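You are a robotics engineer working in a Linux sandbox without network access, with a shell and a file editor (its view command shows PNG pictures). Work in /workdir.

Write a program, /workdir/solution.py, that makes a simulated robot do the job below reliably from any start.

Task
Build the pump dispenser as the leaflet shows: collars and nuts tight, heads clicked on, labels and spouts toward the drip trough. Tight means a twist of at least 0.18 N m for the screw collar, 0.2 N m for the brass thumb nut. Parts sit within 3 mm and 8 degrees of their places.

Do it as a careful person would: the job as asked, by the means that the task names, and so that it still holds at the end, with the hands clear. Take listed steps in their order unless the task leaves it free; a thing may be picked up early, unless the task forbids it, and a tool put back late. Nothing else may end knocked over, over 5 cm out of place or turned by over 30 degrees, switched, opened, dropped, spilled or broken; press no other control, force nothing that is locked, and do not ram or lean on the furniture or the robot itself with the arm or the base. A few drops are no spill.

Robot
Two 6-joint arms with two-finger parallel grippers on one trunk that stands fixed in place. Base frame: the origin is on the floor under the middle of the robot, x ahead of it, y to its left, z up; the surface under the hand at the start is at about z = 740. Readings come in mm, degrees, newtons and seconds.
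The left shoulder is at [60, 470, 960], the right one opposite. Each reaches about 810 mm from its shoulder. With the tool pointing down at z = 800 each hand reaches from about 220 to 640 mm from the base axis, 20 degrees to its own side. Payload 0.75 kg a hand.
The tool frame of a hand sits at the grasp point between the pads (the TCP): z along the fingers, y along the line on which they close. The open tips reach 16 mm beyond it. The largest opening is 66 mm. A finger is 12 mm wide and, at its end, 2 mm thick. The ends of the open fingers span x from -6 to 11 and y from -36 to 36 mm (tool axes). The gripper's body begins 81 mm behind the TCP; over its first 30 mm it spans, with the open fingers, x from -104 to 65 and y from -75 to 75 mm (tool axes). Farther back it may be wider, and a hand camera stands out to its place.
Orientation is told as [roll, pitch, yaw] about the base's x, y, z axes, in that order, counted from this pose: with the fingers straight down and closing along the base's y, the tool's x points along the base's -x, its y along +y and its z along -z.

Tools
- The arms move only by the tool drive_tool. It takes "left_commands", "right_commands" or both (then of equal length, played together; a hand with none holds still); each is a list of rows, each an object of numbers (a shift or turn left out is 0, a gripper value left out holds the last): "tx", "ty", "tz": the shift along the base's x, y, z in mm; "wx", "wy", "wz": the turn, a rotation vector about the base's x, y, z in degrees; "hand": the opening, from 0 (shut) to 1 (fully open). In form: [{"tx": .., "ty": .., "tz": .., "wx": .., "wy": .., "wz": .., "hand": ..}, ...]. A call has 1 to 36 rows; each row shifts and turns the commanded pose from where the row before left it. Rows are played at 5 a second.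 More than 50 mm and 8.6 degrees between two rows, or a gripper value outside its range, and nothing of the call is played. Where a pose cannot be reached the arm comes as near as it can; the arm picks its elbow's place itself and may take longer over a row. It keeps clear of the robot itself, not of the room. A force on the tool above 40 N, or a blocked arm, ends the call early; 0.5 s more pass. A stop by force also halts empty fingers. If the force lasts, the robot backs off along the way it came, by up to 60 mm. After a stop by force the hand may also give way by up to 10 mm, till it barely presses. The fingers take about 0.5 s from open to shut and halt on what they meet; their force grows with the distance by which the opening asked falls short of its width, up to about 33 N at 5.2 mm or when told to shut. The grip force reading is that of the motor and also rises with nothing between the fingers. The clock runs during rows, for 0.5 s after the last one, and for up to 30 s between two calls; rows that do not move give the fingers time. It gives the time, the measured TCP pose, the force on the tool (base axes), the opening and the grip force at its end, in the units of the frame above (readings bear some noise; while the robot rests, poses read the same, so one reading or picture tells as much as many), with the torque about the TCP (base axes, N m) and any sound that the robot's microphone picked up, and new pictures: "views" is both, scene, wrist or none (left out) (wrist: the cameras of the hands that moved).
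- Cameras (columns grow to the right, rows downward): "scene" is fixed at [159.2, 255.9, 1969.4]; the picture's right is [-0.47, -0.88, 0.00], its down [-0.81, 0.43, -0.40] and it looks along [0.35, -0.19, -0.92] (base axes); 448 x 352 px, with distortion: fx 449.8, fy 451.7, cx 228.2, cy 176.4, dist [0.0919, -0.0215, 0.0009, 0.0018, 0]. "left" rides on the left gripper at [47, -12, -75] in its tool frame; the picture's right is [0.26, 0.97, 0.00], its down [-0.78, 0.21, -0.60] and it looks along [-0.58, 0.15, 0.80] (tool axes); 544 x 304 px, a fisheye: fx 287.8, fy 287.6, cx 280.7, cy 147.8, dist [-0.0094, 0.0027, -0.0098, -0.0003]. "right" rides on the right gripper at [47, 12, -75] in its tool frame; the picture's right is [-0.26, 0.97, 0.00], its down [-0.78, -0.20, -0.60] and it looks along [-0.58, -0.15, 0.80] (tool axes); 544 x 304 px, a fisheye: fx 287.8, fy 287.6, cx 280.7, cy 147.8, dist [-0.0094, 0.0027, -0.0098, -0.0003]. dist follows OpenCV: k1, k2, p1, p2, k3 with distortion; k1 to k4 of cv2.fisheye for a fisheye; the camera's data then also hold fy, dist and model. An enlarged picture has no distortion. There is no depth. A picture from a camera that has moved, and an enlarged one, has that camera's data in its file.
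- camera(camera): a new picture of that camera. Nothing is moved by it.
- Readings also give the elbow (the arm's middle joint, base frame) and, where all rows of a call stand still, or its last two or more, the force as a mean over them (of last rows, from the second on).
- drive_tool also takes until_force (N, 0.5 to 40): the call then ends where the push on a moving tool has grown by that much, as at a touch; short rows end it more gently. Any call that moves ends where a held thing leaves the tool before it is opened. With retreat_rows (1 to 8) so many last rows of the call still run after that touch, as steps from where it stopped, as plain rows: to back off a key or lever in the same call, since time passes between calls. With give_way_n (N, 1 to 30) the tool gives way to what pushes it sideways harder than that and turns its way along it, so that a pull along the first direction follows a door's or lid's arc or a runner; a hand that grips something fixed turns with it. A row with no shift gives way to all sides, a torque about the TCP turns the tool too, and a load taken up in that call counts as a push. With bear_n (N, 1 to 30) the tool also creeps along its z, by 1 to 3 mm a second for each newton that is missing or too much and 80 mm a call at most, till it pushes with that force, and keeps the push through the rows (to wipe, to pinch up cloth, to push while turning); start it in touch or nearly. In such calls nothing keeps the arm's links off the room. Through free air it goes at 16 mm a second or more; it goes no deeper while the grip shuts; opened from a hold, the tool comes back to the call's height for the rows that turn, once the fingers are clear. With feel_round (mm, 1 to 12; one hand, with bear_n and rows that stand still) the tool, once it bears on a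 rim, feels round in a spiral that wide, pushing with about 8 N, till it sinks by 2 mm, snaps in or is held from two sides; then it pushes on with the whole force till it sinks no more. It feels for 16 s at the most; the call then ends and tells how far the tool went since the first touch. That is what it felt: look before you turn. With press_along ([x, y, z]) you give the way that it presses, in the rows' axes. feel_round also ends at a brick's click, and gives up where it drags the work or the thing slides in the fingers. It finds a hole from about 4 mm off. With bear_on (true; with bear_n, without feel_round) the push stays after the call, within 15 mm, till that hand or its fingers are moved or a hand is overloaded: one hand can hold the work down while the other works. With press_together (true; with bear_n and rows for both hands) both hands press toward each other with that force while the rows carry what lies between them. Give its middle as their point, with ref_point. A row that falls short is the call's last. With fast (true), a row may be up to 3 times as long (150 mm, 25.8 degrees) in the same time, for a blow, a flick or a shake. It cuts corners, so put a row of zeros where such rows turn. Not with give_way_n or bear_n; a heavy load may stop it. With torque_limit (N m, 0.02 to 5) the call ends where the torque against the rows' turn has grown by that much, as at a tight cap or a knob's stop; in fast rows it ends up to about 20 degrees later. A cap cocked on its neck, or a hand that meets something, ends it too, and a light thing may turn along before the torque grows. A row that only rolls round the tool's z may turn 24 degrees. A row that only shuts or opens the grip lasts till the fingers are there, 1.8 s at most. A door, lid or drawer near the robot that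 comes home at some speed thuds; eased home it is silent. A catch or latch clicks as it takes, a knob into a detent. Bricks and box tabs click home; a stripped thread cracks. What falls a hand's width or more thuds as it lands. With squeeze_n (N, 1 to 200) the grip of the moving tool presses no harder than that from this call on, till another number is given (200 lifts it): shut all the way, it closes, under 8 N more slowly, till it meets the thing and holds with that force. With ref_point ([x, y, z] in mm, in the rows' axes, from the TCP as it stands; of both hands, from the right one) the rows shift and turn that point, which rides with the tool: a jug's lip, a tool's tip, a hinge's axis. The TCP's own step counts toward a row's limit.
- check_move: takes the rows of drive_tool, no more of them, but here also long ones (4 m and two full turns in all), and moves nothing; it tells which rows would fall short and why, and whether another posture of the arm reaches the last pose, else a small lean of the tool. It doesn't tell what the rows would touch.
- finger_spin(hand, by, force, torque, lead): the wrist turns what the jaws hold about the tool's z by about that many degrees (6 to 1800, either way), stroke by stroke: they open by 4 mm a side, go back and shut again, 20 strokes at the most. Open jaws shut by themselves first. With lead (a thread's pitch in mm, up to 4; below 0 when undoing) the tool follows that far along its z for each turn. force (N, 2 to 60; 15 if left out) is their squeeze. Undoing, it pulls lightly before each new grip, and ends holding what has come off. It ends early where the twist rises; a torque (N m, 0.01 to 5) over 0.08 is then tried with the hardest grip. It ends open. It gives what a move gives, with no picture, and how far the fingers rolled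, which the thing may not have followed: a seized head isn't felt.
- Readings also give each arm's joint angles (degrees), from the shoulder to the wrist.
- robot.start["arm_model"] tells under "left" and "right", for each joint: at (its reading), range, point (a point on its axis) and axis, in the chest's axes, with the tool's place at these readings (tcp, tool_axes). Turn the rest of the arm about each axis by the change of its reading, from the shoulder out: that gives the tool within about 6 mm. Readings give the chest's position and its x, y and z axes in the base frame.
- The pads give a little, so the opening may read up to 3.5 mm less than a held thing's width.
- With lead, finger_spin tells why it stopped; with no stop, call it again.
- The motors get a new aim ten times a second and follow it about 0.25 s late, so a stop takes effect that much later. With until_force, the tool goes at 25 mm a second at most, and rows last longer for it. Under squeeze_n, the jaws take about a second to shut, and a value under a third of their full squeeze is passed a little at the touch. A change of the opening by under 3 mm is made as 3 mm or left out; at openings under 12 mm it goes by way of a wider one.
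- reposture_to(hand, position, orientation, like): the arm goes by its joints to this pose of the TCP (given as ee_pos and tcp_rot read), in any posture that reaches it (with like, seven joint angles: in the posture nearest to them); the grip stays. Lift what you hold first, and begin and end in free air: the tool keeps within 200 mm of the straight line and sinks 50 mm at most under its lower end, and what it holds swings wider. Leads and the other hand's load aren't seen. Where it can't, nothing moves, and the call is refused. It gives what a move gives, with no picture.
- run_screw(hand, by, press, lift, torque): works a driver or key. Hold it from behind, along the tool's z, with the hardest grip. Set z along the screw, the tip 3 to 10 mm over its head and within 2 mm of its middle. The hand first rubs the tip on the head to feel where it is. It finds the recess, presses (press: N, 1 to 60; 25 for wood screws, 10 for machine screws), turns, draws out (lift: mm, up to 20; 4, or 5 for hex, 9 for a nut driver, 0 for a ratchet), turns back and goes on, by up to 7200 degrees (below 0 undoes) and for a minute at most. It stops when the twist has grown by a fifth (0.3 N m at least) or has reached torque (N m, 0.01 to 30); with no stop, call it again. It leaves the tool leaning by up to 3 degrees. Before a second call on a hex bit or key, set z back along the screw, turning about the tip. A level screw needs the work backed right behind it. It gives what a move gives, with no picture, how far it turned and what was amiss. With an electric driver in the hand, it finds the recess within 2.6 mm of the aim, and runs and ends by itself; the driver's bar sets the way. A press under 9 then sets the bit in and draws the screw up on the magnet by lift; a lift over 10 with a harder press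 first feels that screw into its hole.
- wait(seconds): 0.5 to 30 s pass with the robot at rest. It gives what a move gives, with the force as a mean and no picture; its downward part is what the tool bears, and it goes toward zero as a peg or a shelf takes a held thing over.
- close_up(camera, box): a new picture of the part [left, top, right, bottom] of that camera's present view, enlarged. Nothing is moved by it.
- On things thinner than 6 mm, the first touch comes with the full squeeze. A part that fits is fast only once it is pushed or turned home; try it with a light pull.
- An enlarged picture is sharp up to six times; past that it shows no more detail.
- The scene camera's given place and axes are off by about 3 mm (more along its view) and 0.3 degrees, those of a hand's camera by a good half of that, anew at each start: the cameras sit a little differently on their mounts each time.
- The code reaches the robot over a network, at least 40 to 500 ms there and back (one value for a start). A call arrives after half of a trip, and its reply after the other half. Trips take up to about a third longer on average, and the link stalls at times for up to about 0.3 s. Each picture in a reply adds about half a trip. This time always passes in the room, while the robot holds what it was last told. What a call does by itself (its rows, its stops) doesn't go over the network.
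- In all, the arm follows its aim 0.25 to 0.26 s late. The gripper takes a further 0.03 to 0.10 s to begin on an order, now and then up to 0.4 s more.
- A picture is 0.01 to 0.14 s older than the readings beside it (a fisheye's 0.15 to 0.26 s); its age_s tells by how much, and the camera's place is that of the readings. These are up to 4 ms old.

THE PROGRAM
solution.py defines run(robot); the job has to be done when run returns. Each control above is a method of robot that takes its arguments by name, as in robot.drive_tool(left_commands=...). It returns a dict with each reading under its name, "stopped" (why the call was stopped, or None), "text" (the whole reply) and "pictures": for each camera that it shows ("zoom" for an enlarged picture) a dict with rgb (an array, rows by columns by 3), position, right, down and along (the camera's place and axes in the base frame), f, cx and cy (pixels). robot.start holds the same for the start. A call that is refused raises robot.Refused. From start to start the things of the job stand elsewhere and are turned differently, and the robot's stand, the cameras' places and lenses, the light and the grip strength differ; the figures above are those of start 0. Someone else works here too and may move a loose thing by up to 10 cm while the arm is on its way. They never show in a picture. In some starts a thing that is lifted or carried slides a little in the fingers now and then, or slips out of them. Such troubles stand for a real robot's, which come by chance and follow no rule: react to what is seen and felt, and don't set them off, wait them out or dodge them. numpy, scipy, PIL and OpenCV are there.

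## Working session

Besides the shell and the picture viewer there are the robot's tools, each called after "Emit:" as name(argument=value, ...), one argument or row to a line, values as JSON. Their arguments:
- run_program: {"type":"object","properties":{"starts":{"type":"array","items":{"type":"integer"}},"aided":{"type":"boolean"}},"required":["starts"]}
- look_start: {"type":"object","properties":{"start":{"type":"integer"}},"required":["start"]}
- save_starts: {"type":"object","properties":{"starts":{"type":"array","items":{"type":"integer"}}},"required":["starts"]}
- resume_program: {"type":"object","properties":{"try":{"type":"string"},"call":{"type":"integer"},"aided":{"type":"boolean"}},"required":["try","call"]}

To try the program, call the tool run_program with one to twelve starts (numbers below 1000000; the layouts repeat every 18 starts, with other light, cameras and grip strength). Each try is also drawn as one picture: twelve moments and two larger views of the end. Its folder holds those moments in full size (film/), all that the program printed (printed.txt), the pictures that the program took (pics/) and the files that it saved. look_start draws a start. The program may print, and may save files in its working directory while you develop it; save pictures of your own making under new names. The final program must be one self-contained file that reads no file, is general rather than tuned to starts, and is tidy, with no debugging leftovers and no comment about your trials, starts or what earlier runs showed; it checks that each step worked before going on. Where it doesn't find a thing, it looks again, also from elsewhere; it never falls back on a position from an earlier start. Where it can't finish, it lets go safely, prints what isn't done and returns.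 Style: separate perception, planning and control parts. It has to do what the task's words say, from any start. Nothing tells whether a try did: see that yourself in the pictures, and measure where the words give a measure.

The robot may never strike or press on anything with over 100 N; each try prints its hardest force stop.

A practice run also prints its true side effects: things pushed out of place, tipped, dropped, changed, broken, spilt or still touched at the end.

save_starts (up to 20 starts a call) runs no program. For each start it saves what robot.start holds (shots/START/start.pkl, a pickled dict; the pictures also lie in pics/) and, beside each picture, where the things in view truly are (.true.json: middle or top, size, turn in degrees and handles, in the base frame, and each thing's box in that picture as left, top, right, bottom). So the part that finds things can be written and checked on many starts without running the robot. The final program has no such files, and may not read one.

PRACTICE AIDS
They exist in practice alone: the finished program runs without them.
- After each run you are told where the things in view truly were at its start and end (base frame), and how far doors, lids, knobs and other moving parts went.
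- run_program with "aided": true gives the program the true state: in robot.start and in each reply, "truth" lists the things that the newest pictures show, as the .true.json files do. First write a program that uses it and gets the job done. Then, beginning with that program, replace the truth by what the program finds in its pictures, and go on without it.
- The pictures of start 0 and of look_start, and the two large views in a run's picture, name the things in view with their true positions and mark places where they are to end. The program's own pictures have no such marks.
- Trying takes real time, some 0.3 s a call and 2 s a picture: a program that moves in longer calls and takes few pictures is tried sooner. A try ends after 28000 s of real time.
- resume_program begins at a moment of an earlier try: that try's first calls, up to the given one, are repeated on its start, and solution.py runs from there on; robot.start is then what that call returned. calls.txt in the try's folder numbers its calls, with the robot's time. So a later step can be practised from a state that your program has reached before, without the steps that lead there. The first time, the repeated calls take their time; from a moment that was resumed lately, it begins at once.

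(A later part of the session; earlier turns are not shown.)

```bash
cd /workdir && cat src/d_world.py src/e_eyes.py
```

```text
# ======================================================================================
# Perception: where everything is, and how well that is known
# ======================================================================================

CREEP = (0.05, 0.05, 0.02, 0.02, 0.02, 0.04)      # how far a thing may move unnoticed during a call


class Frame:
    """A pose on a parent. Its error is a twist in its own axes, one block of the world's filter."""

    def __init__(self, world, parent, local, errors):
        self.parent, self.local, self.block = parent, local, world.allocate(errors)
        world.frames.append(self)

    @property
    def pose(self):
        return self.parent.pose @ self.local if self.parent else self.local

    @property
    def position(self):
        return self.pose[:3, 3]

    @property
    def root(self):
        return self.parent.root if self.parent else self

    def add_slopes(self, slopes, pivot, sign):
        slopes[:, self.block] += sign * lever(self.pose, pivot)
        if self.parent:
            self.parent.add_slopes(slopes, pivot, sign)

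    def correct(self, change):
        self.local = self.local @ twist_about(np.zeros(3), change[self.block])


class Thing(Frame):
    def __init__(self, world, kind):
        super().__init__(world, None, np.eye(4), np.ones(6))
        self.kind, self.lost, self.fitted = kind, True, False
        self.handle = kind.handles[0] if kind.handles else None
        self.haunts = []        # (parent, local pose) pairs that it may have dropped into
        world.things.append(self)

    @property
    def known(self):
        return not self.lost and (not isinstance(self.parent, Thing) or self.parent.known)

    @property
    def loose(self):
        return self.handle is not None and self.parent is None

    @property
    def body(self):
        return self.kind.shape, self.pose

    @property
    def skin(self):
        return apply(self.pose, self.kind.shape.skin)

    @property
    def grip_point(self):
        return apply(self.pose, self.handle.point)


class Hand(Frame):
    """The true tool pose: the joint readings, plus offsets and flex, plus passing slack in the base's axes."""

    OFFSETS = (1.2, 0.7, 0.9, 3.0, 2.5, 2.5)
    FLEX = (0.01, 1.5, 1.5, 6.0, 6.0, 0.01)
    SLACK = np.array([1.5, 1.5, 1.5, 0.5, 0.5, 0.5])

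    def __init__(self, world, side, start):
        super().__init__(world, None, np.eye(4), self.SLACK)
        self.side, self.held = side, None
        self.failures = []      # postures in which a move or a grasp went wrong
        self.calibration, self.joint_block = np.zeros(12), world.allocate(self.OFFSETS + self.FLEX)
        self.read(start)
        mount = inverse(self.reading) @ View(start["pictures"][side]).pose
        self.camera = Frame(world, self, mount, (1.3, 1.3, 1.3, 0.15, 0.15, 0.15))

    def read(self, reply):
        rotation = Rotation.from_euler("xyz", reply[self.side + "_tcp_rot"], degrees=True).as_matrix()
        self.reading = pose_of(reply[self.side + "_ee_pos"], rotation @ TOOL_DOWN)
        self.opening = reply[self.side + "_width"]
        self.push = reply[self.side + "_ft_force"][2]
        self.twist = -self.reading[:3, 2] @ reply[self.side + "_torque"]
        rounded = np.delete(reply[self.side + "_joint angles"], 2).astype(float)
        slopes = jacobian(self.side, rounded)
        miss = twist_between(tool_pose(self.side, rounded), self.reading)
        self.joints = rounded + np.linalg.solve(slopes.T @ slopes + np.eye(6), slopes.T @ miss)
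        self.load = gravity_load(self.side, self.joints)
        self.locate()

    def locate(self):
        self.true_joints = self.joints + self.calibration[:6] + self.calibration[6:] * self.load
        self.flange = tool_pose(self.side, self.true_joints)

    @property
    def pose(self):
        return pose_of(self.flange[:3, 3] + self.local[:3, 3], self.local[:3, :3] @ self.flange[:3, :3])

    def readings_for(self, pose):
        """The joint readings at which the tool truly has that pose."""
        flange = pose_of(pose[:3, 3] - self.local[:3, 3], self.local[:3, :3].T @ pose[:3, :3])
        joints = joints_for(self.side, flange) - self.calibration[:6]
        return joints - self.calibration[6:] * gravity_load(self.side, joints)

    def add_slopes(self, slopes, pivot, sign):
        slopes[:, self.block] += sign * lever(pose_of(self.position), pivot)
        columns = jacobian(self.side, self.true_joints, pivot)
        slopes[:, self.joint_block] += sign * np.c_[columns, columns * self.load]

    def correct(self, change):
        super().correct(change)
        self.calibration += change[self.joint_block]
        self.locate()


class World:
    """A Kalman filter over the things, the hands and the cameras."""

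    def __init__(self, start):
        self.covariance, self.frames, self.things = np.zeros((0, 0)), [], []
        self.hands = {side: Hand(self, side, start) for side in SIDES}
        self.overview = View(start["pictures"]["scene"])
        self.scene = Frame(self, None, self.overview.pose, (3, 3, 6, 0.3, 0.3, 0.3))

    def allocate(self, errors):
        size = len(self.covariance)
        self.covariance = np.pad(self.covariance, (0, len(errors)))
        self.covariance[size:, size:] = np.diag(np.square(errors))
        return slice(size, size + len(errors))

    def all(self, *kinds):
        return [thing for thing in self.things if thing.known and (thing.kind in kinds or not kinds)]

    def on_floor(self, spots, thing):
        """Spots on the table, raised onto the stand's plate or the rack's where a part would lie on these."""
        spots = spots.copy()
        for holder in self.all(STAND, RACK) if thing.handle else ():
            low, high = holder.kind.shape.boxes[0]
            local = apply(inverse(holder.pose), spots)[:, :2]
            spots[np.all((local > low[:2]) & (local < high[:2]), axis=1), 2] += high[2]
        return spots

    def read(self, reply):
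        """Takes new joint readings. Things creep, and the farther an arm went, the less of its slack is left."""
        for thing in self.things:
            self.covariance[thing.block, thing.block] += np.diag(np.square(CREEP))
        for hand in self.hands.values():
            before = hand.joints
            hand.read(reply)
            travel = np.linalg.norm((hand.joints - before) * (1, 1, 1, 1, 1, 0.1))
            kept = np.exp(-travel / 60 - min(travel, 1) / 50)
            hand.local = blend(np.eye(4), hand.local, kept)
            self.covariance[hand.block] *= kept
            self.covariance[:, hand.block] *= kept
            self.covariance[hand.block, hand.block] += np.diag((1 - kept ** 2) * hand.SLACK ** 2)

    def slopes(self, frame, reference, pivot):
        """How the twist of a frame against a reference depends on the filter's errors."""
        slopes = np.zeros((6, len(self.covariance)))
        for member, sign in ((frame, 1), (reference, -1)):
            if member:
                member.add_slopes(slopes, pivot, sign)
        return slopes

    def doubt(self, frame, reference, pivot):
        slopes = self.slopes(frame, reference, pivot)
        return slopes @ self.covariance @ slopes.T

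    def measure(self, frame, reference, pivot, information, pull):
        """Takes in a twist of a frame against a reference; pull is information times twist."""
        slopes = self.slopes(frame, reference, pivot)
        shared = self.covariance @ slopes.T
        gain = shared @ np.linalg.inv(np.eye(6) + information @ slopes @ shared)
        covariance = self.covariance - gain @ information @ shared.T
        self.covariance = (covariance + covariance.T) / 2
        change = gain @ pull
        for member in self.frames:
            member.correct(change)

    def loosen(self, thing, errors, about=None):
        """Allows for a thing having moved, by errors along and about the base's axes or a pose's."""
        about = pose_of(thing.position) if about is None else about
        spread = lever(inverse(thing.pose) @ about, np.zeros(3)) * errors
        self.covariance[thing.block, thing.block] += spread @ spread.T

    def put(self, thing, parent, local, errors):
        """Forgets what was known of a thing's pose and sets it anew."""
        thing.parent, thing.local, thing.lost = parent, local, False
        self.covariance[thing.block] = self.covariance[:, thing.block] = 0
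        self.loosen(thing, errors)

    def hand_over(self, thing, parent, spin=0.0):
        """Lets a thing ride on a new parent from where it is now, with its model spun about its axis."""
        pose, carry = spun(thing.pose, spin), np.eye(len(self.covariance))
        carry[thing.block] = lever(pose, thing.position).T @ self.slopes(thing, parent, thing.position)
        self.covariance = carry @ self.covariance @ carry.T
        thing.parent, thing.local = parent, inverse(parent.pose) @ pose if parent else pose

    def constrain(self, thing, reference, pose, errors):
        """Takes in that a thing has a pose, within errors along and about the base's axes."""
        information = np.diag(1 / np.square(errors))
        self.measure(thing, reference, thing.position, information, information @ twist_between(thing.pose, pose))


# ======================================================================================
# Perception: tracking known things and finding new ones
# ======================================================================================

ON_TABLE = np.array([1.0, 1.0, 0.0, 0.0, 0.0, 1.0])      # the ways in which a standing thing can move
GOOD_MATCH = 0.5


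class Sight:
    """One view of the world."""

    def __init__(self, world, view, camera):
        self.world, self.view, self.camera = world, view, camera
        self.quality, self.in_plain_view = {}, []
        hulls = []
        for hand in world.hands.values():
            if hand is camera.parent:
                hulls += [apply(hand.pose, hull) for hull in finger_hulls(hand.opening)]
            else:
                hulls += arm_hulls(hand.side, hand.true_joints, hand.opening)
        blank = view.rgb.max(axis=2) == 0 if camera is world.scene else False
        view.hidden = cv2.dilate(self.cover(hulls) | blank, np.ones((9, 9))) > 0

    def project(self, points):
        return self.view.project(apply(inverse(self.camera.pose), points))

    def cover(self, hulls):
        return self.view.cover([apply(inverse(self.camera.pose), hull) for hull in hulls])

    def screens(self, *but):
        return [thing.body for thing in self.world.all() if thing not in but]

    def rating(self, thing):
        """How well a thing, with all that it bears, has matched."""
        return np.median([quality for other, quality in self.quality.items() if thing in (other, other.root)] or 0)

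    def confirms(self, thing):
        return self.rating(thing) > GOOD_MATCH

    def fit(self, things, slack=np.zeros(6)):
        """Matches things as one rigid group; None if too little of them is in view."""
        bodies, screens = [thing.body for thing in things], self.screens(*things)
        seen = outline(self.view, self.camera.pose, bodies, screens)
        if len(seen) < max(10, len(bodies[0][0].points) / 16 - 12) or seen.breadth < 2:
            return None
        pivot = seen.points.mean(0)
        covariance = self.world.doubt(things[0], self.camera, pivot) + np.diag(np.square(slack) + 0.05)
        return fit(self.view, self.camera.pose, bodies, screens, seen, pivot, covariance)

    def believe(self, frame, found, roughness=1.0):
        """Feeds a match to the filter, allowing for small errors of the models."""
        ray = found.pivot - self.camera.position
        error = roughness * max(0.2, 0.4 * np.linalg.norm(ray) / self.view.focal[0])
        share = error / (np.linalg.norm(found.seen.points.std(0)) + 1)
        noise = np.diag([error ** 2] * 3 + [np.degrees(share) ** 2] * 3)
        noise[:3, :3] += np.outer(ray, ray) * share ** 2
        damping = np.linalg.inv(np.eye(6) + found.information @ noise)
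        self.world.measure(frame, self.camera, found.pivot, damping @ found.information, damping @ found.pull)

    def track(self, *wanted):
        """Finds the camera's pose from all that stands in view, then the pose of each thing."""
        standing = [thing for thing in self.world.all() if not isinstance(thing.root, Hand)]
        standing.sort(key=lambda thing: np.linalg.norm(thing.position - self.camera.position))
        steady = [thing for thing in standing if self.steady(thing)]
        if steady and np.trace(self.world.doubt(steady[0], self.camera, steady[0].position)) > 6:
            found = self.fit(steady)
            if found and found.quality > 0.4 and len(found.seen) > 100:
                self.believe(steady[np.bincount(found.seen.owner).argmax()], found, roughness=4)
        for thing in sorted(self.world.all(), key=lambda thing: -len(thing.kind.shape.points)):
            if thing in wanted or (thing in steady and self.is_landmark(thing)):
                self.follow(thing, thing in wanted)
        if any(map(self.confirms, self.quality)):
            for thing in self.in_plain_view:
                thing.lost = self.rating(thing) < (0.42 if thing.kind is STAND else 0.25)
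        return self

    def calibrate(self):
        """Finds how a hand camera sits on its mount from its own fingers."""
        hand = self.camera.parent
        bare = copy.copy(self.view)
        bare.hidden = np.zeros_like(bare.hidden)
        found = refine(bare, self.camera.pose, [(finger_shape(hand.opening), hand.pose)], hand.position,
                       self.world.doubt(hand, self.camera, hand.position), reaches=(10, 6, 4, 3, 2))
        if found.quality > GOOD_MATCH:
            self.believe(hand, found)

    def steady(self, thing):
        return np.trace(self.world.doubt(thing, self.world.scene, thing.position)[:2, :2]) < 40

    def pixel_size(self, kind, position):
        return kind.shape.radius * self.view.focal[0] / np.linalg.norm(position - self.camera.position)

    def is_landmark(self, thing):
        return self.pixel_size(thing.kind, thing.position) > 14 and thing.kind is not CRADLE

    def follow(self, thing, insist):
        found = self.fit([thing])
        if not found:
            return
        if found.quality < (0.55 if thing.kind is STAND else 0.65 * insist) and not thing.fitted:
            slack = 5 * ON_TABLE if thing.parent is None else np.array([2, 2, 2, 4, 4, 4])
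            wider = self.fit([thing], slack)
            if wider.quality > max(GOOD_MATCH, found.quality + 0.12):
                self.world.loosen(thing, slack, pose_of(wider.pivot))
                found = wider
        self.quality[thing] = found.quality
        if found.quality > GOOD_MATCH:
            self.believe(thing, found, roughness=4 if thing.kind is LEAFLET else 1)
        if thing.parent is None and len(found.seen) > 50:
            self.in_plain_view.append(thing)

    def printed(self, flask, face):
        """Whether there is print on the face that lies so many degrees round a flask; None if it isn't seen."""
        pose, eye = spun(flask.pose, face), self.camera.position
        y, z = np.meshgrid(np.arange(-14, 15), np.arange(-12, 13))
        points = apply(pose, np.dstack([0 * y, y, z]) + LABEL)
        pixels, brush = self.project(points), np.ones((7, 7))
        seen = self.view.shows(pixels) & in_sight(eye, points.reshape(-1, 3), self.screens(flask)).reshape(y.shape)
        seen = cv2.erode(seen.astype(np.uint8), brush) > 0
        if seen.mean() < 0.6 or unit(apply(pose, LABEL) - eye) @ pose[:3, 0] < 0.3:
            return None
        ink = cv2.morphologyEx(self.view.sample(pixels)[..., 0], cv2.MORPH_BLACKHAT, brush)
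        return bool(np.percentile(ink[seen], 90) > 2.5)

    def colours(self):
        """Each pixel's colour against the table's, as the kinds' colour bounds take it."""
        pixels = self.project(table_grid(15))
        smooth = np.log(cv2.blur(self.view.rgb, (3, 3)).astype(np.float32) + 10)
        table = self.view.pick(smooth, pixels[self.view.shows(pixels)])
        red, green, blue = np.moveaxis(smooth - (np.median(table, axis=0) if len(table) else 0), 2, 0)
        return np.dstack([green, red - green, blue - green])

    def unexplained(self, kind, near):
        """The patches of a kind's colour that belong to no known thing and are not far too large."""
        known = self.cover([apply(thing.pose, hull) for thing in self.world.all() for hull in thing.kind.shape.hulls])
        mask = cv2.inRange(self.colours, *kind.colour)
        mask[self.view.hidden | (cv2.dilate(known, np.ones((7, 7))) > 0)] = 0
        radius = self.pixel_size(kind, near)
        _, patches, sizes, _ = cv2.connectedComponentsWithStats(mask)
        mask[sizes[patches, cv2.CC_STAT_AREA] > 12 * radius ** 2] = 0
        mask = cv2.morphologyEx(mask, cv2.MORPH_CLOSE, np.ones((1 + 2 * int(radius / 10),) * 2))
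        return np.pad(mask[1:-1, 1:-1], 1) > 0

    def colour_share(self, thing):
        """How much of a thing, of all that nothing stands in front of, shows in its own colour."""
        points = apply(thing.pose, thing.kind.shape.skin * (0.8, 0.8, 0.95))
        pixels = self.project(points[in_sight(self.camera.position, points, self.screens(thing))])
        coloured = self.view.pick(cv2.inRange(self.colours, *thing.kind.colour), pixels) > 0
        return np.sum(coloured & self.view.shows(pixels)) / (len(pixels) + 1)

    def right_way_up(self, kind, pose):
        """Whether the shading on top of a collar or nut bears out the end on which a pose has it."""
        if not kind.flat or abs(pose[2, 2]) < 0.7:
            return True
        top = pose_of((*pose[:2, 3], apply(pose, kind.shape.skin)[:, 2].max()))
        rings = [hoops(0 * UP, UP, radius, 1)[0] @ turn(9 * radius * UP) for radius in np.linspace(*kind.flat, 12)]
        dim, bright = np.percentile(self.view.sample(self.project(apply(top, rings)))[..., 0], (15, 85))
        return (bright - dim < 0.16 * (bright + 5)) == (pose[2, 2] > 0)

    def detect(self, thing, rest, area):
        """The best (score, pose, match) of a thing that rests in the given way in an area."""
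        kind, shape = thing.kind, thing.kind.shape
        load = [other for other in self.world.things if other is thing or (other.root is thing and not other.lost)]
        mask = np.any([self.unexplained(part, (*np.mean(area, 0), TABLE_Z)) for part in {one.kind for one in load}], 0)
        core = apply(rest, shape.core)
        rest, core = shifted(rest, core.mean(0) * (-1, -1, 0)), core - core.mean(0) * (1, 1, 0)
        spots = self.world.on_floor(table_grid(8 if shape.radius > 70 else 4, area), thing)
        blurred = cv2.blur(mask.astype(np.float32), (15, 15))
        pixels = self.project(spots + core.mean(0))
        spots = spots[self.view.shows(pixels) & (self.view.pick(blurred, pixels) > 0.1)]
        period = kind.span if tilt_of(rest) < 45 or (tilt_of(rest) > 135 and not kind.span) else 360
        yaws = np.arange(-period / 2, period / 2 + 0.1, 6 if shape.radius > 70 else 10) + yaw_of(thing.pose)
        filled = np.array([self.view.pick(mask, self.project(spots[:, None] + core @ turn(yaw * UP).T)).mean(1)
                           for yaw in yaws])
        best = 0, None, None
        for attempt in range(8):
            if not filled.size or filled.max() < 0.2 or best[0] > (0.85 if attempt < 2 else kind.score):
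                break
            spot = spots[filled.max(0).argmax()]
            near = np.linalg.norm(spots - spot, axis=1) < 30
            variants = [np.r_[spots[near][row.argmax()] - spot, yaw * UP]
                        for yaw, row in zip(wrap(yaws), filled[:, near]) if row.max() > 0.85 * filled.max()]
            pose = shifted(rest, spot)
            corners = spot + core.mean(0) + corners_of([-np.ones(3), np.ones(3)]) * (shape.radius + 15)
            found = match(self.view.crop(self.project(corners), 10), self.camera.pose,
                          [(part.kind.shape, pose @ inverse(thing.pose) @ part.pose) for part in load], spot,
                          np.diag([400, 400, 0.01, 0.01, 0.01, 1e6]), max(10, shape.radius / 8) * np.eye(6)[:2],
                          variants, self.screens())
            pose = found.motion @ pose
            pixels = self.project(apply(pose, shape.core))
            score = found.quality * min(1, 5 * self.view.pick(mask, pixels).mean(), 1.5 * self.view.shows(pixels).mean())
            best = max(best, (score, pose, found), key=lambda item: item[0])
            filled[:, near] = 0
        return best

    def find(self, thing, area=TABLE_AREA, tumbled=False):
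        """Looks for a lost thing as it is laid out, or in any way that it may lie, and puts it back in the world."""
        kind = thing.kind
        finds = [self.detect(thing, rest, area) for rest in (kind.rests if tumbled else kind.rests[:1])]
        finds = [(score - tilt_of(pose) / 3000, pose, found) for score, pose, found in finds
                 if score > kind.score and (not tumbled or self.right_way_up(kind, pose))]
        if finds:
            self.quality[thing], pose, found = max(finds, key=lambda item: item[0])
            leaning = np.array([0, 0, 6, 4, 4, 0]) * (tumbled and thing.handle is not None and kind.span == 180)
            self.world.put(thing, None, pose, 30 * ON_TABLE + rocking(pose) + leaning)
            found.pivot, found.pull = apply(found.motion, found.pivot), np.zeros(6)
            self.believe(thing, found)
            thing.fitted, thing.haunts = False, []
        return bool(finds)

    def recall(self, thing):
        """Looks for a lost thing where it has sat, or may have dropped in."""
        last = thing.parent, thing.local
        for parent, local in [last] + thing.haunts:
            if isinstance(parent, Thing) and parent.known:
                self.world.put(thing, parent, local, (1, 1, 2, 1.5, 1.5, 15 if thing.kind is HEAD else 2))
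                self.follow(thing, False)
                if self.quality.get(thing, 0) > GOOD_MATCH and self.colour_share(thing) > 0.15:
                    return True
        (thing.parent, thing.local), thing.lost = last, True
        return False


def rocking(pose):
    """The errors of a thing's height and tilt as it rests on the table."""
    return np.full(6, 0.15) if tilt_of(pose) < 45 else np.array([1, 1, 1, 3, 3, 3])


def stitched(views):
    """Joins enlarged pictures from one camera into a single view."""
    focal = np.median([view.focal[0] for view in views])
    low = np.min([-view.centre / view.focal for view in views], axis=0) * focal
    high = np.max([(view.size - view.centre) / view.focal for view in views], axis=0) * focal
    width, height = (high - low).astype(int)
    rgb = np.zeros((height, width, 3), np.uint8)
    for view in views:
        scale = focal / view.focal
        cv2.warpAffine(view.rgb, np.c_[np.diag(scale), -low - scale * view.centre], (width, height), rgb,
                       cv2.INTER_LINEAR, cv2.BORDER_TRANSPARENT)
    right, down, along, position = views[0].pose[:3].T
    return View(dict(rgb=rgb, right=right, down=down, along=along, position=position, f=focal, cx=-low[0], cy=-low[1]))
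```

```bash
cd /workdir && cat src/f_plan.py
```

```text
# ======================================================================================
# Planning
# ======================================================================================

BUILDER = "left"            # the arm that assembles
WRIST_REACH = 593.0         # from the shoulder, with the elbow still a little bent
JOINT_RANGE = np.array([(-165, -95, 28, -100, 14, -166), (165, 69.3, 165, 100, 120, 166)])
JOINT_MARGIN = np.array([10, 2, 6, 40, 10, 40])
TRUNK_FRONT, TRUNK_TOP = 178.0, 830.0     # the gripper has to stay before the trunk, or the TCP above it
GRIPPER = np.array([(0, 0, 0), *itertools.product((-38, 53), (-75, 75), (-90,))], float)
PAD = np.array([0.0, 0.0, 11.0])        # the middle of the grip in the tool frame
FINGERTIP = np.array([3.8, 0.0, 11.0])  # the middle of the pads, which lies a little off the wrist's axis
WRIST_TURN = 160.0          # how far the last joint is wound either way for screwing
OFF_CENTRE_PULL = 40.0      # a longer pull in an outer pocket would swing the stand round
STALLING = 50.0             # the cost of a pull that is likely to fail
NO_POINTS = np.zeros((0, 3))
AZIMUTHS = np.arange(0, 360, 15)


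@dataclass(eq=False)
class Place:
    """Where a part belongs."""
    kind: Kind
    stand: Thing
    offset: tuple           # from the part that it sits on, or else from the stand
    rims: tuple             # the heights above its seat at which it may catch on its way down
    base: "Place" = None
    proud: float = 0.0      # the height at which it rests until it is screwed or pressed home
    leeway: tuple = (2.8, 2.8, 2.8)     # how far off a part that sits right may be seen
    sides: tuple = (0,)     # the azimuths on the stand along which to check on it
    thing: Thing = None     # the part, once it has been put there
    wound: float = 0.0      # degrees that it has been screwed down
    fast: bool = False      # it was felt to be tight, or heard to snap
    done: bool = False      # it was seen to sit right

    @property
    def host(self):
        return self.base.thing if self.base else self.stand

    @property
    def pose(self):
        return pose_of(apply(self.host.pose, self.offset), self.stand.pose[:3, :3])

    def miss(self, thing):
        """The twist from the place to a thing, leaving out the turns that make no difference."""
        yaw = yaw_of(thing.pose) - yaw_of(self.pose)
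        allowed = yaw - wrap(yaw, self.kind.span) if self.kind.span else yaw
        return twist_between(spun(self.pose, allowed), thing.pose)

    def bears(self, thing):
        miss = self.miss(thing)
        return np.linalg.norm(miss[:2]) < 15 and miss[2] > -8

    def holds(self, thing):
        """Whether a thing has got past the rims."""
        miss = self.miss(thing)
        return np.linalg.norm(miss[:2]) < 4 and miss[2] < self.rims[-1] - 2 and tilt_of(thing.pose) < 10

    def seats(self, thing):
        miss = self.miss(thing)
        return np.linalg.norm(np.r_[miss[:2], max(miss[2], 0)] / self.leeway) < 1 and np.linalg.norm(miss[3:]) < 6


def leaflet_places(stand):
    """All places in the order of the leaflet's steps."""
    trough = [Place(TROUGH, stand, (SEAT_X, 0, PLATE_TOP), (RAIL_TOP - PLATE_TOP,), leeway=(8, 8, 1.2), sides=(90, -90))]
    flasks = [Place(kind, stand, (ROW_X, y, PLATE_TOP), (POCKET_TOP - PLATE_TOP,))
              for kind, y in zip(FLASKS, POCKET_YS)]
    tubes = [Place(TUBE, stand, (0, 0, NECK_TOP + 1), (TUBE_LENGTH, 25), flask) for flask in flasks]
    collars = [Place(COLLAR, stand, (0, 0, 94.5), (52, 37, 14), flask, 7.5) for flask in flasks]
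    bar = [Place(BAR, stand, (ROW_X, 0, POST_TOP), (34, STUD_TOP - POST_TOP), leeway=(3, 3, 5))]
    nuts = [Place(NUT, stand, (ROW_X, y, POST_TOP + BAR_THICKNESS), (14,), proud=6, leeway=(3, 3, 4)) for y in POST_YS]
    heads = [Place(HEAD, stand, (0, 0, STEM_TOP - 9.5), (11.0,), tube, 6) for tube in tubes]
    return trough + flasks + tubes + collars + bar + nuts + heads


def free_sleeve(world, rack):
    """The place in the rack that is farthest from any tube."""
    sleeves = [Place(TUBE, rack, (0, y, SLEEVE_TOP), (TUBE_LENGTH, 25)) for y in SLEEVE_YS]
    tubes = np.array([tube.position for tube in world.all(TUBE)])
    return max(sleeves, key=lambda sleeve: np.linalg.norm(tubes - sleeve.pose[:3, 3], axis=1).min())


def next_aim(misses):
    """The likeliest offset of a hole from where it is seen, after a part has missed it at some offsets."""
    spots = table_grid(0.25, [(-4, -4), (3, 3)])[:, :2]
    chance = np.exp(-np.linalg.norm(spots, axis=1) / 0.7)
    for miss in misses:
        chance *= 1 - 0.9 * np.exp(-np.sum((spots - miss) ** 2, axis=1))
    return spots[chance.argmax()]


def obstacles(world, *but):
    return np.vstack([NO_POINTS] + [thing.skin for thing in world.all() if thing not in but])


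def reach_to(side, points):
    return np.linalg.norm((points - shoulder(side))[..., :2], axis=-1)


def tool_rotation(azimuth, pitch=0.0, roll=0.0):
    """The hand camera looks toward the azimuth, and with a pitch the fingers point that way too."""
    return turn(azimuth * UP) @ turn((0, -pitch, 0)) @ turn((roll, 0, 0)) @ TOOL_DOWN


def within_reach(side, tool):
    """The tool pose, drawn toward the shoulder at the same height if it is too far off."""
    wrist = apply(tool, -HAND_LENGTH * UP) - shoulder(side)
    excess = np.linalg.norm(wrist[:2]) - np.sqrt(WRIST_REACH ** 2 - wrist[2] ** 2)
    return shifted(tool, -max(excess, 0) * unit(wrist * (1, 1, 0)))


def lowest(tool, opening):
    return apply(tool, np.vstack(hand_hulls(opening)))[:, 2].min()


def above_table(tool, opening):
    return shifted(tool, max(TABLE_Z + 0.7 - lowest(tool, opening), 0) * UP)


def resting(kind, pose):
    """The pose, raised or lowered until a thing just touches the table."""
    return shifted(pose, (TABLE_Z - apply(pose, kind.shape.skin)[:, 2].min()) * UP)


def roll_of(tool):
    """By how much the line between the pads slopes."""
    return np.degrees(np.arcsin(np.clip(tool[2, 1], -1, 1)))


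def levelled(tool):
    """The tool pose, rolled back until neither finger hangs much lower than the other."""
    excess = roll_of(tool) - np.clip(roll_of(tool), -10, 10)
    return twist_about(apply(tool, PAD), np.r_[0, 0, 0, excess * unit(np.cross(UP, tool[:3, 1]))]) @ tool


def grasp_width(handle, tool):
    """The opening just before the fingers shut; with a roll it is less, to keep the lower finger up."""
    return max(handle.approach - abs(roll_of(tool)) / 2.5, handle.width + 7)


def way_out(tool, thing):
    """How far the tool has to back off along the fingers until they are above a thing."""
    return (thing.skin[:, 2].max() - apply(tool, (4, 0, TIP_Z))[2]) / max(-tool[2, 2], 0.6)


def clearance(tool, opening, points, stroke=0.0):
    return hand_distance(apply(inverse(tool), points), opening, stroke)


def nearby(points, centre, radius=270):
    return points[np.linalg.norm(points - centre, axis=1) < radius]


def strain(hand, tool):
    """A cost that grows toward the ends of the joints' ranges and is infinite past them."""
    joints = joints_for(hand.side, tool)
    readings = joints - (hand.true_joints - hand.joints)
    margins = np.minimum(np.minimum(joints, readings) - JOINT_RANGE[0], JOINT_RANGE[1] - readings)
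    if margins.min() <= 0 or reach_to(hand.side, tool[:3, 3]) < 170:
        return np.inf
    as_read = tool_pose(hand.side, readings) if tool[0, 3] < TRUNK_FRONT + 140 else tool
    from_trunk = max(apply(as_read, GRIPPER)[:, 0].min() - TRUNK_FRONT, as_read[2, 3] - TRUNK_TOP)
    if from_trunk <= 0:
        return np.inf
    bad_luck = sum(np.abs(joints - posture).max() < 10 for posture in hand.failures)
    return np.exp(-margins / JOINT_MARGIN).sum() + 2 * np.exp(-from_trunk / 10) + min(bad_luck, 1.5)


def effort(hand, tool, opening, rise, points, stroke=0.0):
    """The cost of working at a tool pose among obstacle points, and of rising from there."""
    cost = strain(hand, tool)
    if cost < np.inf:
        cost = max(cost, strain(hand, shifted(tool, rise * UP)))
    if cost < np.inf:
        gap = clearance(tool, opening, points, stroke)
        cost += 4 * np.exp(-gap / 6) if gap > -5 else np.inf
    return cost


def travel_height(world, hand, goal):
    """A height of the TCP at which the hand and its load pass over all that is near their way."""
    ends = [joints_for(hand.side, pose) for pose in (hand.pose, goal)]
    poses = [tool_pose(hand.side, joints) for joints in np.linspace(*ends, 7)]
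    body = np.vstack(hand_hulls(hand.opening) + ([apply(hand.held.local, hand.held.kind.shape.skin)] if hand.held else []))
    hang = max(-(body @ pose[2, :3]).min() for pose in poses)
    points = obstacles(world, hand.held, *world.all(LEAFLET))
    near = np.any([np.linalg.norm(points[:, :2] - pose[:2, 3], axis=1) < 170 for pose in poses], axis=0)
    return points[near, 2].max(initial=TABLE_Z) + hang + 25


def viewpoint(hand, point, azimuth, distance, slant):
    """The tool pose from which the hand camera sees a point between the open fingers."""
    rotation = tool_rotation(azimuth, slant - 24)
    return pose_of(point - rotation @ (hand.camera.local[:3, 3] + distance * turn((0, -24, 0)) @ UP), rotation)


def plan_look(hands, point, azimuth=None):
    """A (hand, tool pose) to look at a point: from above, or closely along an azimuth."""
    from_above = itertools.product((320, 380, 440), (0,), (25, 35, 45, 55, 65))
    from_aside = itertools.product((245, 290), (0, 25, -25, 50, -50), (35, 45, 55))
    for (distance, slew, slant), hand in itertools.product(from_above if azimuth is None else from_aside, hands):
        along = heading(point - shoulder(hand.side)) if azimuth is None else azimuth
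        tool = viewpoint(hand, point, along + slew, distance, slant)
        if strain(hand, tool) < 2 and lowest(tool, FULL_OPENING) > TABLE_Z + 180:
            return hand, tool
    return None


@dataclass
class Carry:
    """A way for a hand to take a thing to a goal."""
    cost: float
    hand: Hand
    thing: Thing
    handle: Handle = None
    grip: np.ndarray = None     # the tool's pose in the thing's frame


def grip_pose(handle, pad, azimuth, pitch, roll):
    """With a roll, the fingers go deeper, so that the upper one still gets hold of its edge."""
    rotation = tool_rotation(azimuth, pitch, roll)
    deeper = max(handle.width / 2 * np.sin(np.radians(abs(roll))) - 4, 0)
    return pose_of(handle.point - rotation @ (pad - deeper * UP), rotation)


def leans(kind, fitting):
    """The (cost, handle, pitch, roll) to try, cheapest first. To fit a tube, the camera has to see its end."""
    handle, pitches = kind.handles[0], (0, 12, -12, 24, -24, 36, 46)
    if fitting:
        pitches = (0, -10, -20, -28, -36, -44) if kind is TUBE else (0,)
    options = [(abs(pitch) / 25, handle, pitch, 0) for pitch in pitches]
    if kind is not TUBE:
        options.append((2, replace(handle, approach=handle.width + 7), 0, 0))
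    if kind.span == 180 and not fitting:
        options += [((abs(pitch) + 2 * abs(roll)) / 25, handle, pitch, roll)
                    for roll in (10, -10, 18, -18, 25, -25) for pitch in pitches if abs(roll) < 25 or not pitch]
        options += [(2.5 + abs(roll) / 12, rim, 0, roll) for rim in kind.handles[1:]
                    for roll in (25, -25, 30, -30, 36, -36, 42, -42)]
    return sorted(options, key=lambda option: option[0])


def spins(kind):
    """The turns about a thing's axis that make no difference."""
    return np.arange(0, 360, kind.span or 15)


def put_effort(hand, handle, tool, rise, points):
    return effort(hand, above_table(levelled(tool), handle.release), handle.release, rise, points)


def plan_carry(world, hand, thing, goal=None, rise=30, fitting=False, start=None):
    """The easiest grip that suits both where a thing is and where it has to go, if that is known."""
    kind, start = thing.kind, thing.pose if start is None else start
    others = obstacles(world, thing, *(world.all(CRADLE) if kind is BAR else ()))
    at_start, at_goal = (NO_POINTS if pose is None else nearby(others, pose[:3, 3]) for pose in (start, goal))
    pad, azimuths = PAD if fitting else FINGERTIP, AZIMUTHS
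    if kind.span == 180:
        azimuths = (90, 270)
    elif kind is HEAD:
        azimuths = AZIMUTHS[np.abs(wrap(AZIMUTHS, 180)) <= 30]

    @functools.cache
    def put_cost(handle, *angles):
        return 0 if goal is None else put_effort(hand, handle, goal @ grip_pose(handle, pad, *angles), rise, at_goal)

    best = Carry(np.inf, hand, thing)
    for (lean_cost, handle, pitch, roll), azimuth in itertools.product(leans(kind, fitting), azimuths):
        if lean_cost > best.cost:
            break
        grip = grip_pose(handle, pad, azimuth, pitch, roll)
        opening = grasp_width(handle, start @ grip)
        cost = lean_cost + effort(hand, start @ grip, opening, kind.lift, at_start, (opening - handle.width) / 2)
        if cost < best.cost and lowest(start @ grip, opening) > TABLE_Z - 2:
            cost += min(put_cost(handle, (azimuth + spin) % 360, pitch, roll) for spin in spins(kind))
            best = min(best, Carry(cost, hand, thing, handle, grip), key=lambda option: option.cost)
    return best


def easiest_goal(world, hand, goal, rise):
    """The goal for a held thing, spun so that the hand gets there most easily; None if it cannot."""
    thing = hand.held
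    points = nearby(obstacles(world, thing), goal[:3, 3])
    costs = {spin: put_effort(hand, thing.handle, spun(goal, spin) @ inverse(thing.local), rise, points)
             for spin in (spins(thing.kind) if tilt_of(goal) < 5 else [0])}
    spin = min(costs, key=costs.get)
    return spun(goal, spin) if costs[spin] < np.inf else None


def gaps_to(points):
    """A function that tells how far spots on the table are from the nearest of some points."""
    cell, origin = 4, TABLE_AREA[0] - 200
    size = ((TABLE_AREA[1] + 200 - origin) / cell).astype(int)

    def cells(spots):
        return tuple(np.moveaxis(np.clip((spots[..., :2] - origin) / cell, 0, size - 1).astype(int), -1, 0))

    free = np.ones(size, np.uint8)
    free[cells(points)] = 0
    gaps = cell * cv2.distanceTransform(free, cv2.DIST_L2, 5)
    return lambda spots: gaps[cells(spots)]


def free_spots(world, hand, thing, keep_clear=NO_POINTS, builder_reach=565):
    """Yields poses on the table with room about them that both that hand and the builder reach."""
    points = np.vstack([obstacles(world, thing), keep_clear])
    gaps, tall_gaps = gaps_to(points), gaps_to(points[points[:, 2] > TABLE_Z + 70])
    spots = table_grid(10)
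    to_builder, to_hand = reach_to(BUILDER, spots), reach_to(hand.side, spots)
    spot_cost = (np.maximum(110 - tall_gaps(spots), 0) / 25 + np.linalg.norm(spots - thing.position, axis=1) / 500
                 + np.maximum(to_builder - 535, 0) / 30 + np.maximum(to_hand - 560, 0) / 50
                 + np.maximum(TABLE_AREA[0, 0] + 100 - spots[:, 0], 0) / 12)
    reached = (to_builder > 285) & (to_builder < builder_reach) & (to_hand < 670)
    spots, spot_cost = spots[reached], spot_cost[reached]
    turns = np.arange(-thing.kind.span / 2, thing.kind.span / 2, 15) if thing.kind.span else np.zeros(1)
    rim = thing.kind.shape.skin[::max(1, len(thing.kind.shape.skin) // 80)]
    costs = []
    for angle in turns:
        footprints = spots[:, None] + rim @ turn((yaw_of(thing.pose) + angle) * UP).T
        gap = gaps(footprints).min(1)
        rim_gap = np.minimum(footprints[..., :2] - TABLE_AREA[0], TABLE_AREA[1] - footprints[..., :2]).min((1, 2))
        cost = spot_cost + np.maximum(40 - gap, 0) / 8 + abs(angle) / 180
        costs.append(np.where((rim_gap > 15) & (gap > 12), cost, np.inf))
    costs = np.array(costs)
    while costs.min() < np.inf:
        row, column = np.unravel_index(costs.argmin(), costs.shape)
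        yield upright(*spots[column], yaw_of(thing.pose) + turns[row])
        costs[np.ix_(np.abs(turns - turns[row]) < 25, np.linalg.norm(spots - spots[column], axis=1) < 35)] = np.inf


def plan_righting(world, thing, keep_clear):
    """A (carry, goal) that tips a fallen part a quarter turn toward upright, or lays it where that can be done.

    A way to do so is a handle, the hand's azimuth against the part's top end, its pitch and roll as it takes the
    part, and its pitch as it puts it down. A tube cannot stand, so it is only tipped on its way into a flask.
    """
    kind, points = thing.kind, obstacles(world, thing)
    tips = [(kind.handles[0], 180, 51, 0, -38), (kind.handles[0], 0, -38, 0, 51)][:1 if kind is TUBE else 2]
    tips = [(kind.handles[1], 0, -24, 0, 52)] if kind is HEAD else tips
    moves = [(handle, side, pitch, roll, pitch) for handle, side, pitch, roll
             in itertools.product(kind.handles[1:] or kind.handles, (0, 180), (0, 24, 42), (0, 16, -16))]

    def cost_at(hand, handle, tool):
        return effort(hand, tool, handle.approach, 30, nearby(points, tool[:3, 3]))

    def taking(hand, pose, handle, side, pitch, roll):
        """The cheapest (cost, tool pose) to take the part from a pose."""
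        ends = [heading(pose[:3, 2])] if tilt_of(pose) < 135 else [heading(-pose[:3, 0])] if kind.span else AZIMUTHS
        rotations = [tool_rotation(end + side, pitch, roll) for end in ends]
        tools = [above_table(pose_of(apply(pose, handle.point) - rotation @ FINGERTIP, rotation), handle.approach)
                 for rotation in rotations]
        return min(((cost_at(hand, handle, tool), tool) for tool in tools), key=lambda option: option[0])

    plans = []
    for hand in world.hands.values():
        spots = [spot[:3, 3] for spot in itertools.islice(free_spots(world, hand, thing, keep_clear, 1000), 8)]
        for handle, side, before, roll, after in tips * (kind is not TUBE) + moves:
            pick_cost, tool = taking(hand, thing.pose, handle, side, before, roll)
            grip, overhang = inverse(thing.pose) @ tool, np.linalg.norm(handle.point - kind.shape.middle)
            pick_cost += (8 + before / 25 + abs(roll) / 4 + overhang / 15) * (before == after)
            if pick_cost >= min((plan[0].cost for plan in plans), default=np.inf):
                continue
            for spot, slew in itertools.product(spots, (60, 100, -60, -100)):
                azimuth = heading(spot - shoulder(hand.side)) + slew
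                goal = resting(kind, pose_of(spot, tool_rotation(azimuth, after, roll) @ grip[:3, :3].T))
                goal = shifted(goal, (spot - apply(goal, kind.shape.middle)) * (1, 1, 0))
                onward = min(4, *(taking(hand, goal, *way[:4])[0] for way in tips)) if tilt_of(goal) > 45 else 0
                cost = pick_cost + cost_at(hand, handle, above_table(goal @ grip, handle.release)) + onward
                plans.append((Carry(cost + reach_to(BUILDER, spot) / 300, hand, thing, handle, grip), goal))
    return min((plan for plan in plans if plan[0].cost < np.inf), key=lambda plan: plan[0].cost, default=None)


def plan_shift(world, thing, keep_clear=NO_POINTS):
    """A (carry, spot) that brings a thing to where the builder can take it: from straight above, if possible."""
    if tilt_of(thing.pose) > 45:
        return plan_righting(world, thing, keep_clear)
    plans = []
    for hand in world.hands.values():
        if plan_carry(world, hand, thing).cost == np.inf:
            continue
        options = ((spot, reach < 600) for reach in (565, 650)
                   for spot in itertools.islice(free_spots(world, hand, thing, keep_clear, reach), 12))
        for spot, near in options:
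            if plan_carry(world, world.hands[BUILDER], thing, fitting=near, start=spot).cost < 2.2:
                carry = plan_carry(world, hand, thing, spot)
                if carry.cost < np.inf:
                    carry.cost += 0 if near else 5
                    plans.append((carry, spot))
                    break
    return min(plans, key=lambda plan: plan[0].cost, default=None)


def beyond_reach(stand_pose):
    """By how much the farthest place on the stand is too far for the builder's upright tool."""
    posts, pockets = (reach_to(BUILDER, apply(stand_pose, [(ROW_X, y, 0) for y in ys])) for ys in (POST_YS, POCKET_YS))
    return max(posts.max() - 556, pockets.max() - 536)


def swept(points, shift):
    return np.vstack([points + step for step in np.linspace(0, shift, 2 + int(np.linalg.norm(shift) / 20))])


def sideways_load(side, point, shift):
    """A cost for not pulling toward the shoulder: in other directions the arm stalls or the stand jams."""
    askew = abs(wrap(heading(shift) - heading(shoulder(side) - point)))
    return max(askew - 35, 0) ** 2 / 40 if askew < 55 else STALLING + askew / 10


def stand_routes(world, stand):
    """Some (cost, legs): one or two straight moves that bring the stand into reach past few things."""
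    others = [(thing.loose, thing.skin) for thing in world.all() if thing is not stand and thing.parent is None]
    plate = stand.skin[stand.skin[:, 2] < TABLE_Z + 2]

    def cost_of(start, shift):
        gaps = gaps_to(swept(plate + start + 15 * unit(shift), shift - 15 * unit(shift)))
        crowding = sum(np.clip((45 - gaps(skin).min()) / 15, 0, 1 if loose else 3) ** 4 for loose, skin in others)
        pocket = apply(stand.pose, (ROW_X, 0, 0)) + start
        pull = min(max(reach_to(side, pocket) - 690, 0) / 8 + sideways_load(side, pocket, shift) for side in SIDES)
        return 1 + np.linalg.norm(shift) / 100 + crowding + pull

    routes = []
    for pull in (0, 60, 120, 180, 220):
        first, options = np.array([-pull, 0.0, 0.0]), []
        first_cost = cost_of(0, first) if pull else 0
        for direction in (turn(angle * UP)[:, 0] for angle in range(90, 200, 6)):
            ends = (first + length * direction for length in range(20, 420, 10))
            end = next((end for end in ends if beyond_reach(shifted(stand.pose, end)) < -18), None)
            if end is not None and (plate + end)[:, 0].min() > TABLE_AREA[0, 0] + 30:
                hindrance = max(600 - reach_to("right", plate + end).min(), 0) / 40
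                legs = [first, end - first] if pull else [end]
                options.append((first_cost + cost_of(first, end - first) + hindrance, legs))
        routes += sorted(options, key=lambda option: option[0])[:1]
    return sorted(routes, key=lambda route: route[0])


@dataclass
class Drag:
    """A pull on the stand by shut fingers in one of its pockets."""
    cost: float
    hand: Hand
    hook: np.ndarray        # the tool's pose in the stand's frame
    shift: np.ndarray
    legs: list              # the whole route that it begins


def drags_along(world, stand, legs):
    """The pulls that move the stand along the first leg of a route, or along a share of it."""
    shift = legs[0]
    points = obstacles(world, *[thing for thing in world.all() if thing.loose])
    fixtures = obstacles(world, *[thing for thing in world.all() if thing.loose or thing.root is stand])
    flasks = np.vstack([NO_POINTS] + [flask.position for flask in world.all(*FLASKS)])
    empty = [y for y in POCKET_YS if not len(nearby(flasks, apply(stand.pose, (ROW_X, y, 0)), 50))]

    def gets_through(hand, tool, way):
        return (strain(hand, shifted(tool, way)) < 2
                and clearance(tool, 0, nearby(swept(fixtures, -way - 30 * unit(way)), tool[:3, 3])) > 10)

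    drags = []
    for hand, y, slew, pitch in itertools.product(world.hands.values(), empty, range(-45, 46, 15), range(0, 49, 8)):
        tips = apply(stand.pose, (ROW_X, y, POCKET_TOP - 24 + pitch / 4))
        azimuth = heading(tips - shoulder(hand.side)) + slew
        rotation = tool_rotation(azimuth, pitch)
        tool = pose_of(tips + pitch / 4 * turn(azimuth * UP)[:, 0] - rotation @ (4, 0, TIP_Z), rotation)
        moment = np.cross(tips - apply(stand.pose, (5, 0, 0)), unit(shift))[2]
        cost = (effort(hand, tool, 0, 40, nearby(points, tips)) + abs(moment) / 50 + pitch / 16
                + abs(wrap(azimuth + 180 - heading(shift))) / 50 + sideways_load(hand.side, tips, shift))
        shares = np.multiply((1, 0.6, 0.3), min(OFF_CENTRE_PULL / np.linalg.norm(shift), 1) if y else 1)
        share = cost < np.inf and next((share for share in shares if gets_through(hand, tool, share * shift)), 0)
        if share:
            drags.append(Drag(cost + 4 * (1 - share), hand, inverse(stand.pose) @ tool, share * shift, legs))
    return drags


def plan_drag(world, stand):
    """The easiest pull along the best route that an arm can begin without stalling."""
    drags = []
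    for _, legs in stand_routes(world, stand):
        drags += drags_along(world, stand, legs)
        if any(drag.cost < STALLING for drag in drags):
            break
    return min(drags, key=lambda drag: drag.cost, default=None)


def drag_room(stand, drag):
    """Points in the space that the stand and the low parts of the dragging hand pass through."""
    hand = apply(stand.pose @ drag.hook, np.vstack(hand_hulls(0)))
    return (np.vstack([swept(stand.skin + start, leg) for start, leg in zip([0, *drag.legs], drag.legs)]),
            swept(hand[hand[:, 2] < TABLE_Z + 130], drag.shift))


def in_the_way(world, stand, stand_room, hand_room):
    """The loose things that a drag would run into, the tall ones first."""
    now, later, to_hand = gaps_to(stand.skin), gaps_to(stand_room), gaps_to(hand_room)
    things = [thing for thing in world.all() if thing.loose
              and (later(thing.skin).min() < min(22, now(thing.skin).min() - 5)
                   or thing.kind in FLASKS and to_hand(thing.skin).min() < 25)]
    return sorted(things, key=lambda thing: -thing.handle.point[2])
```

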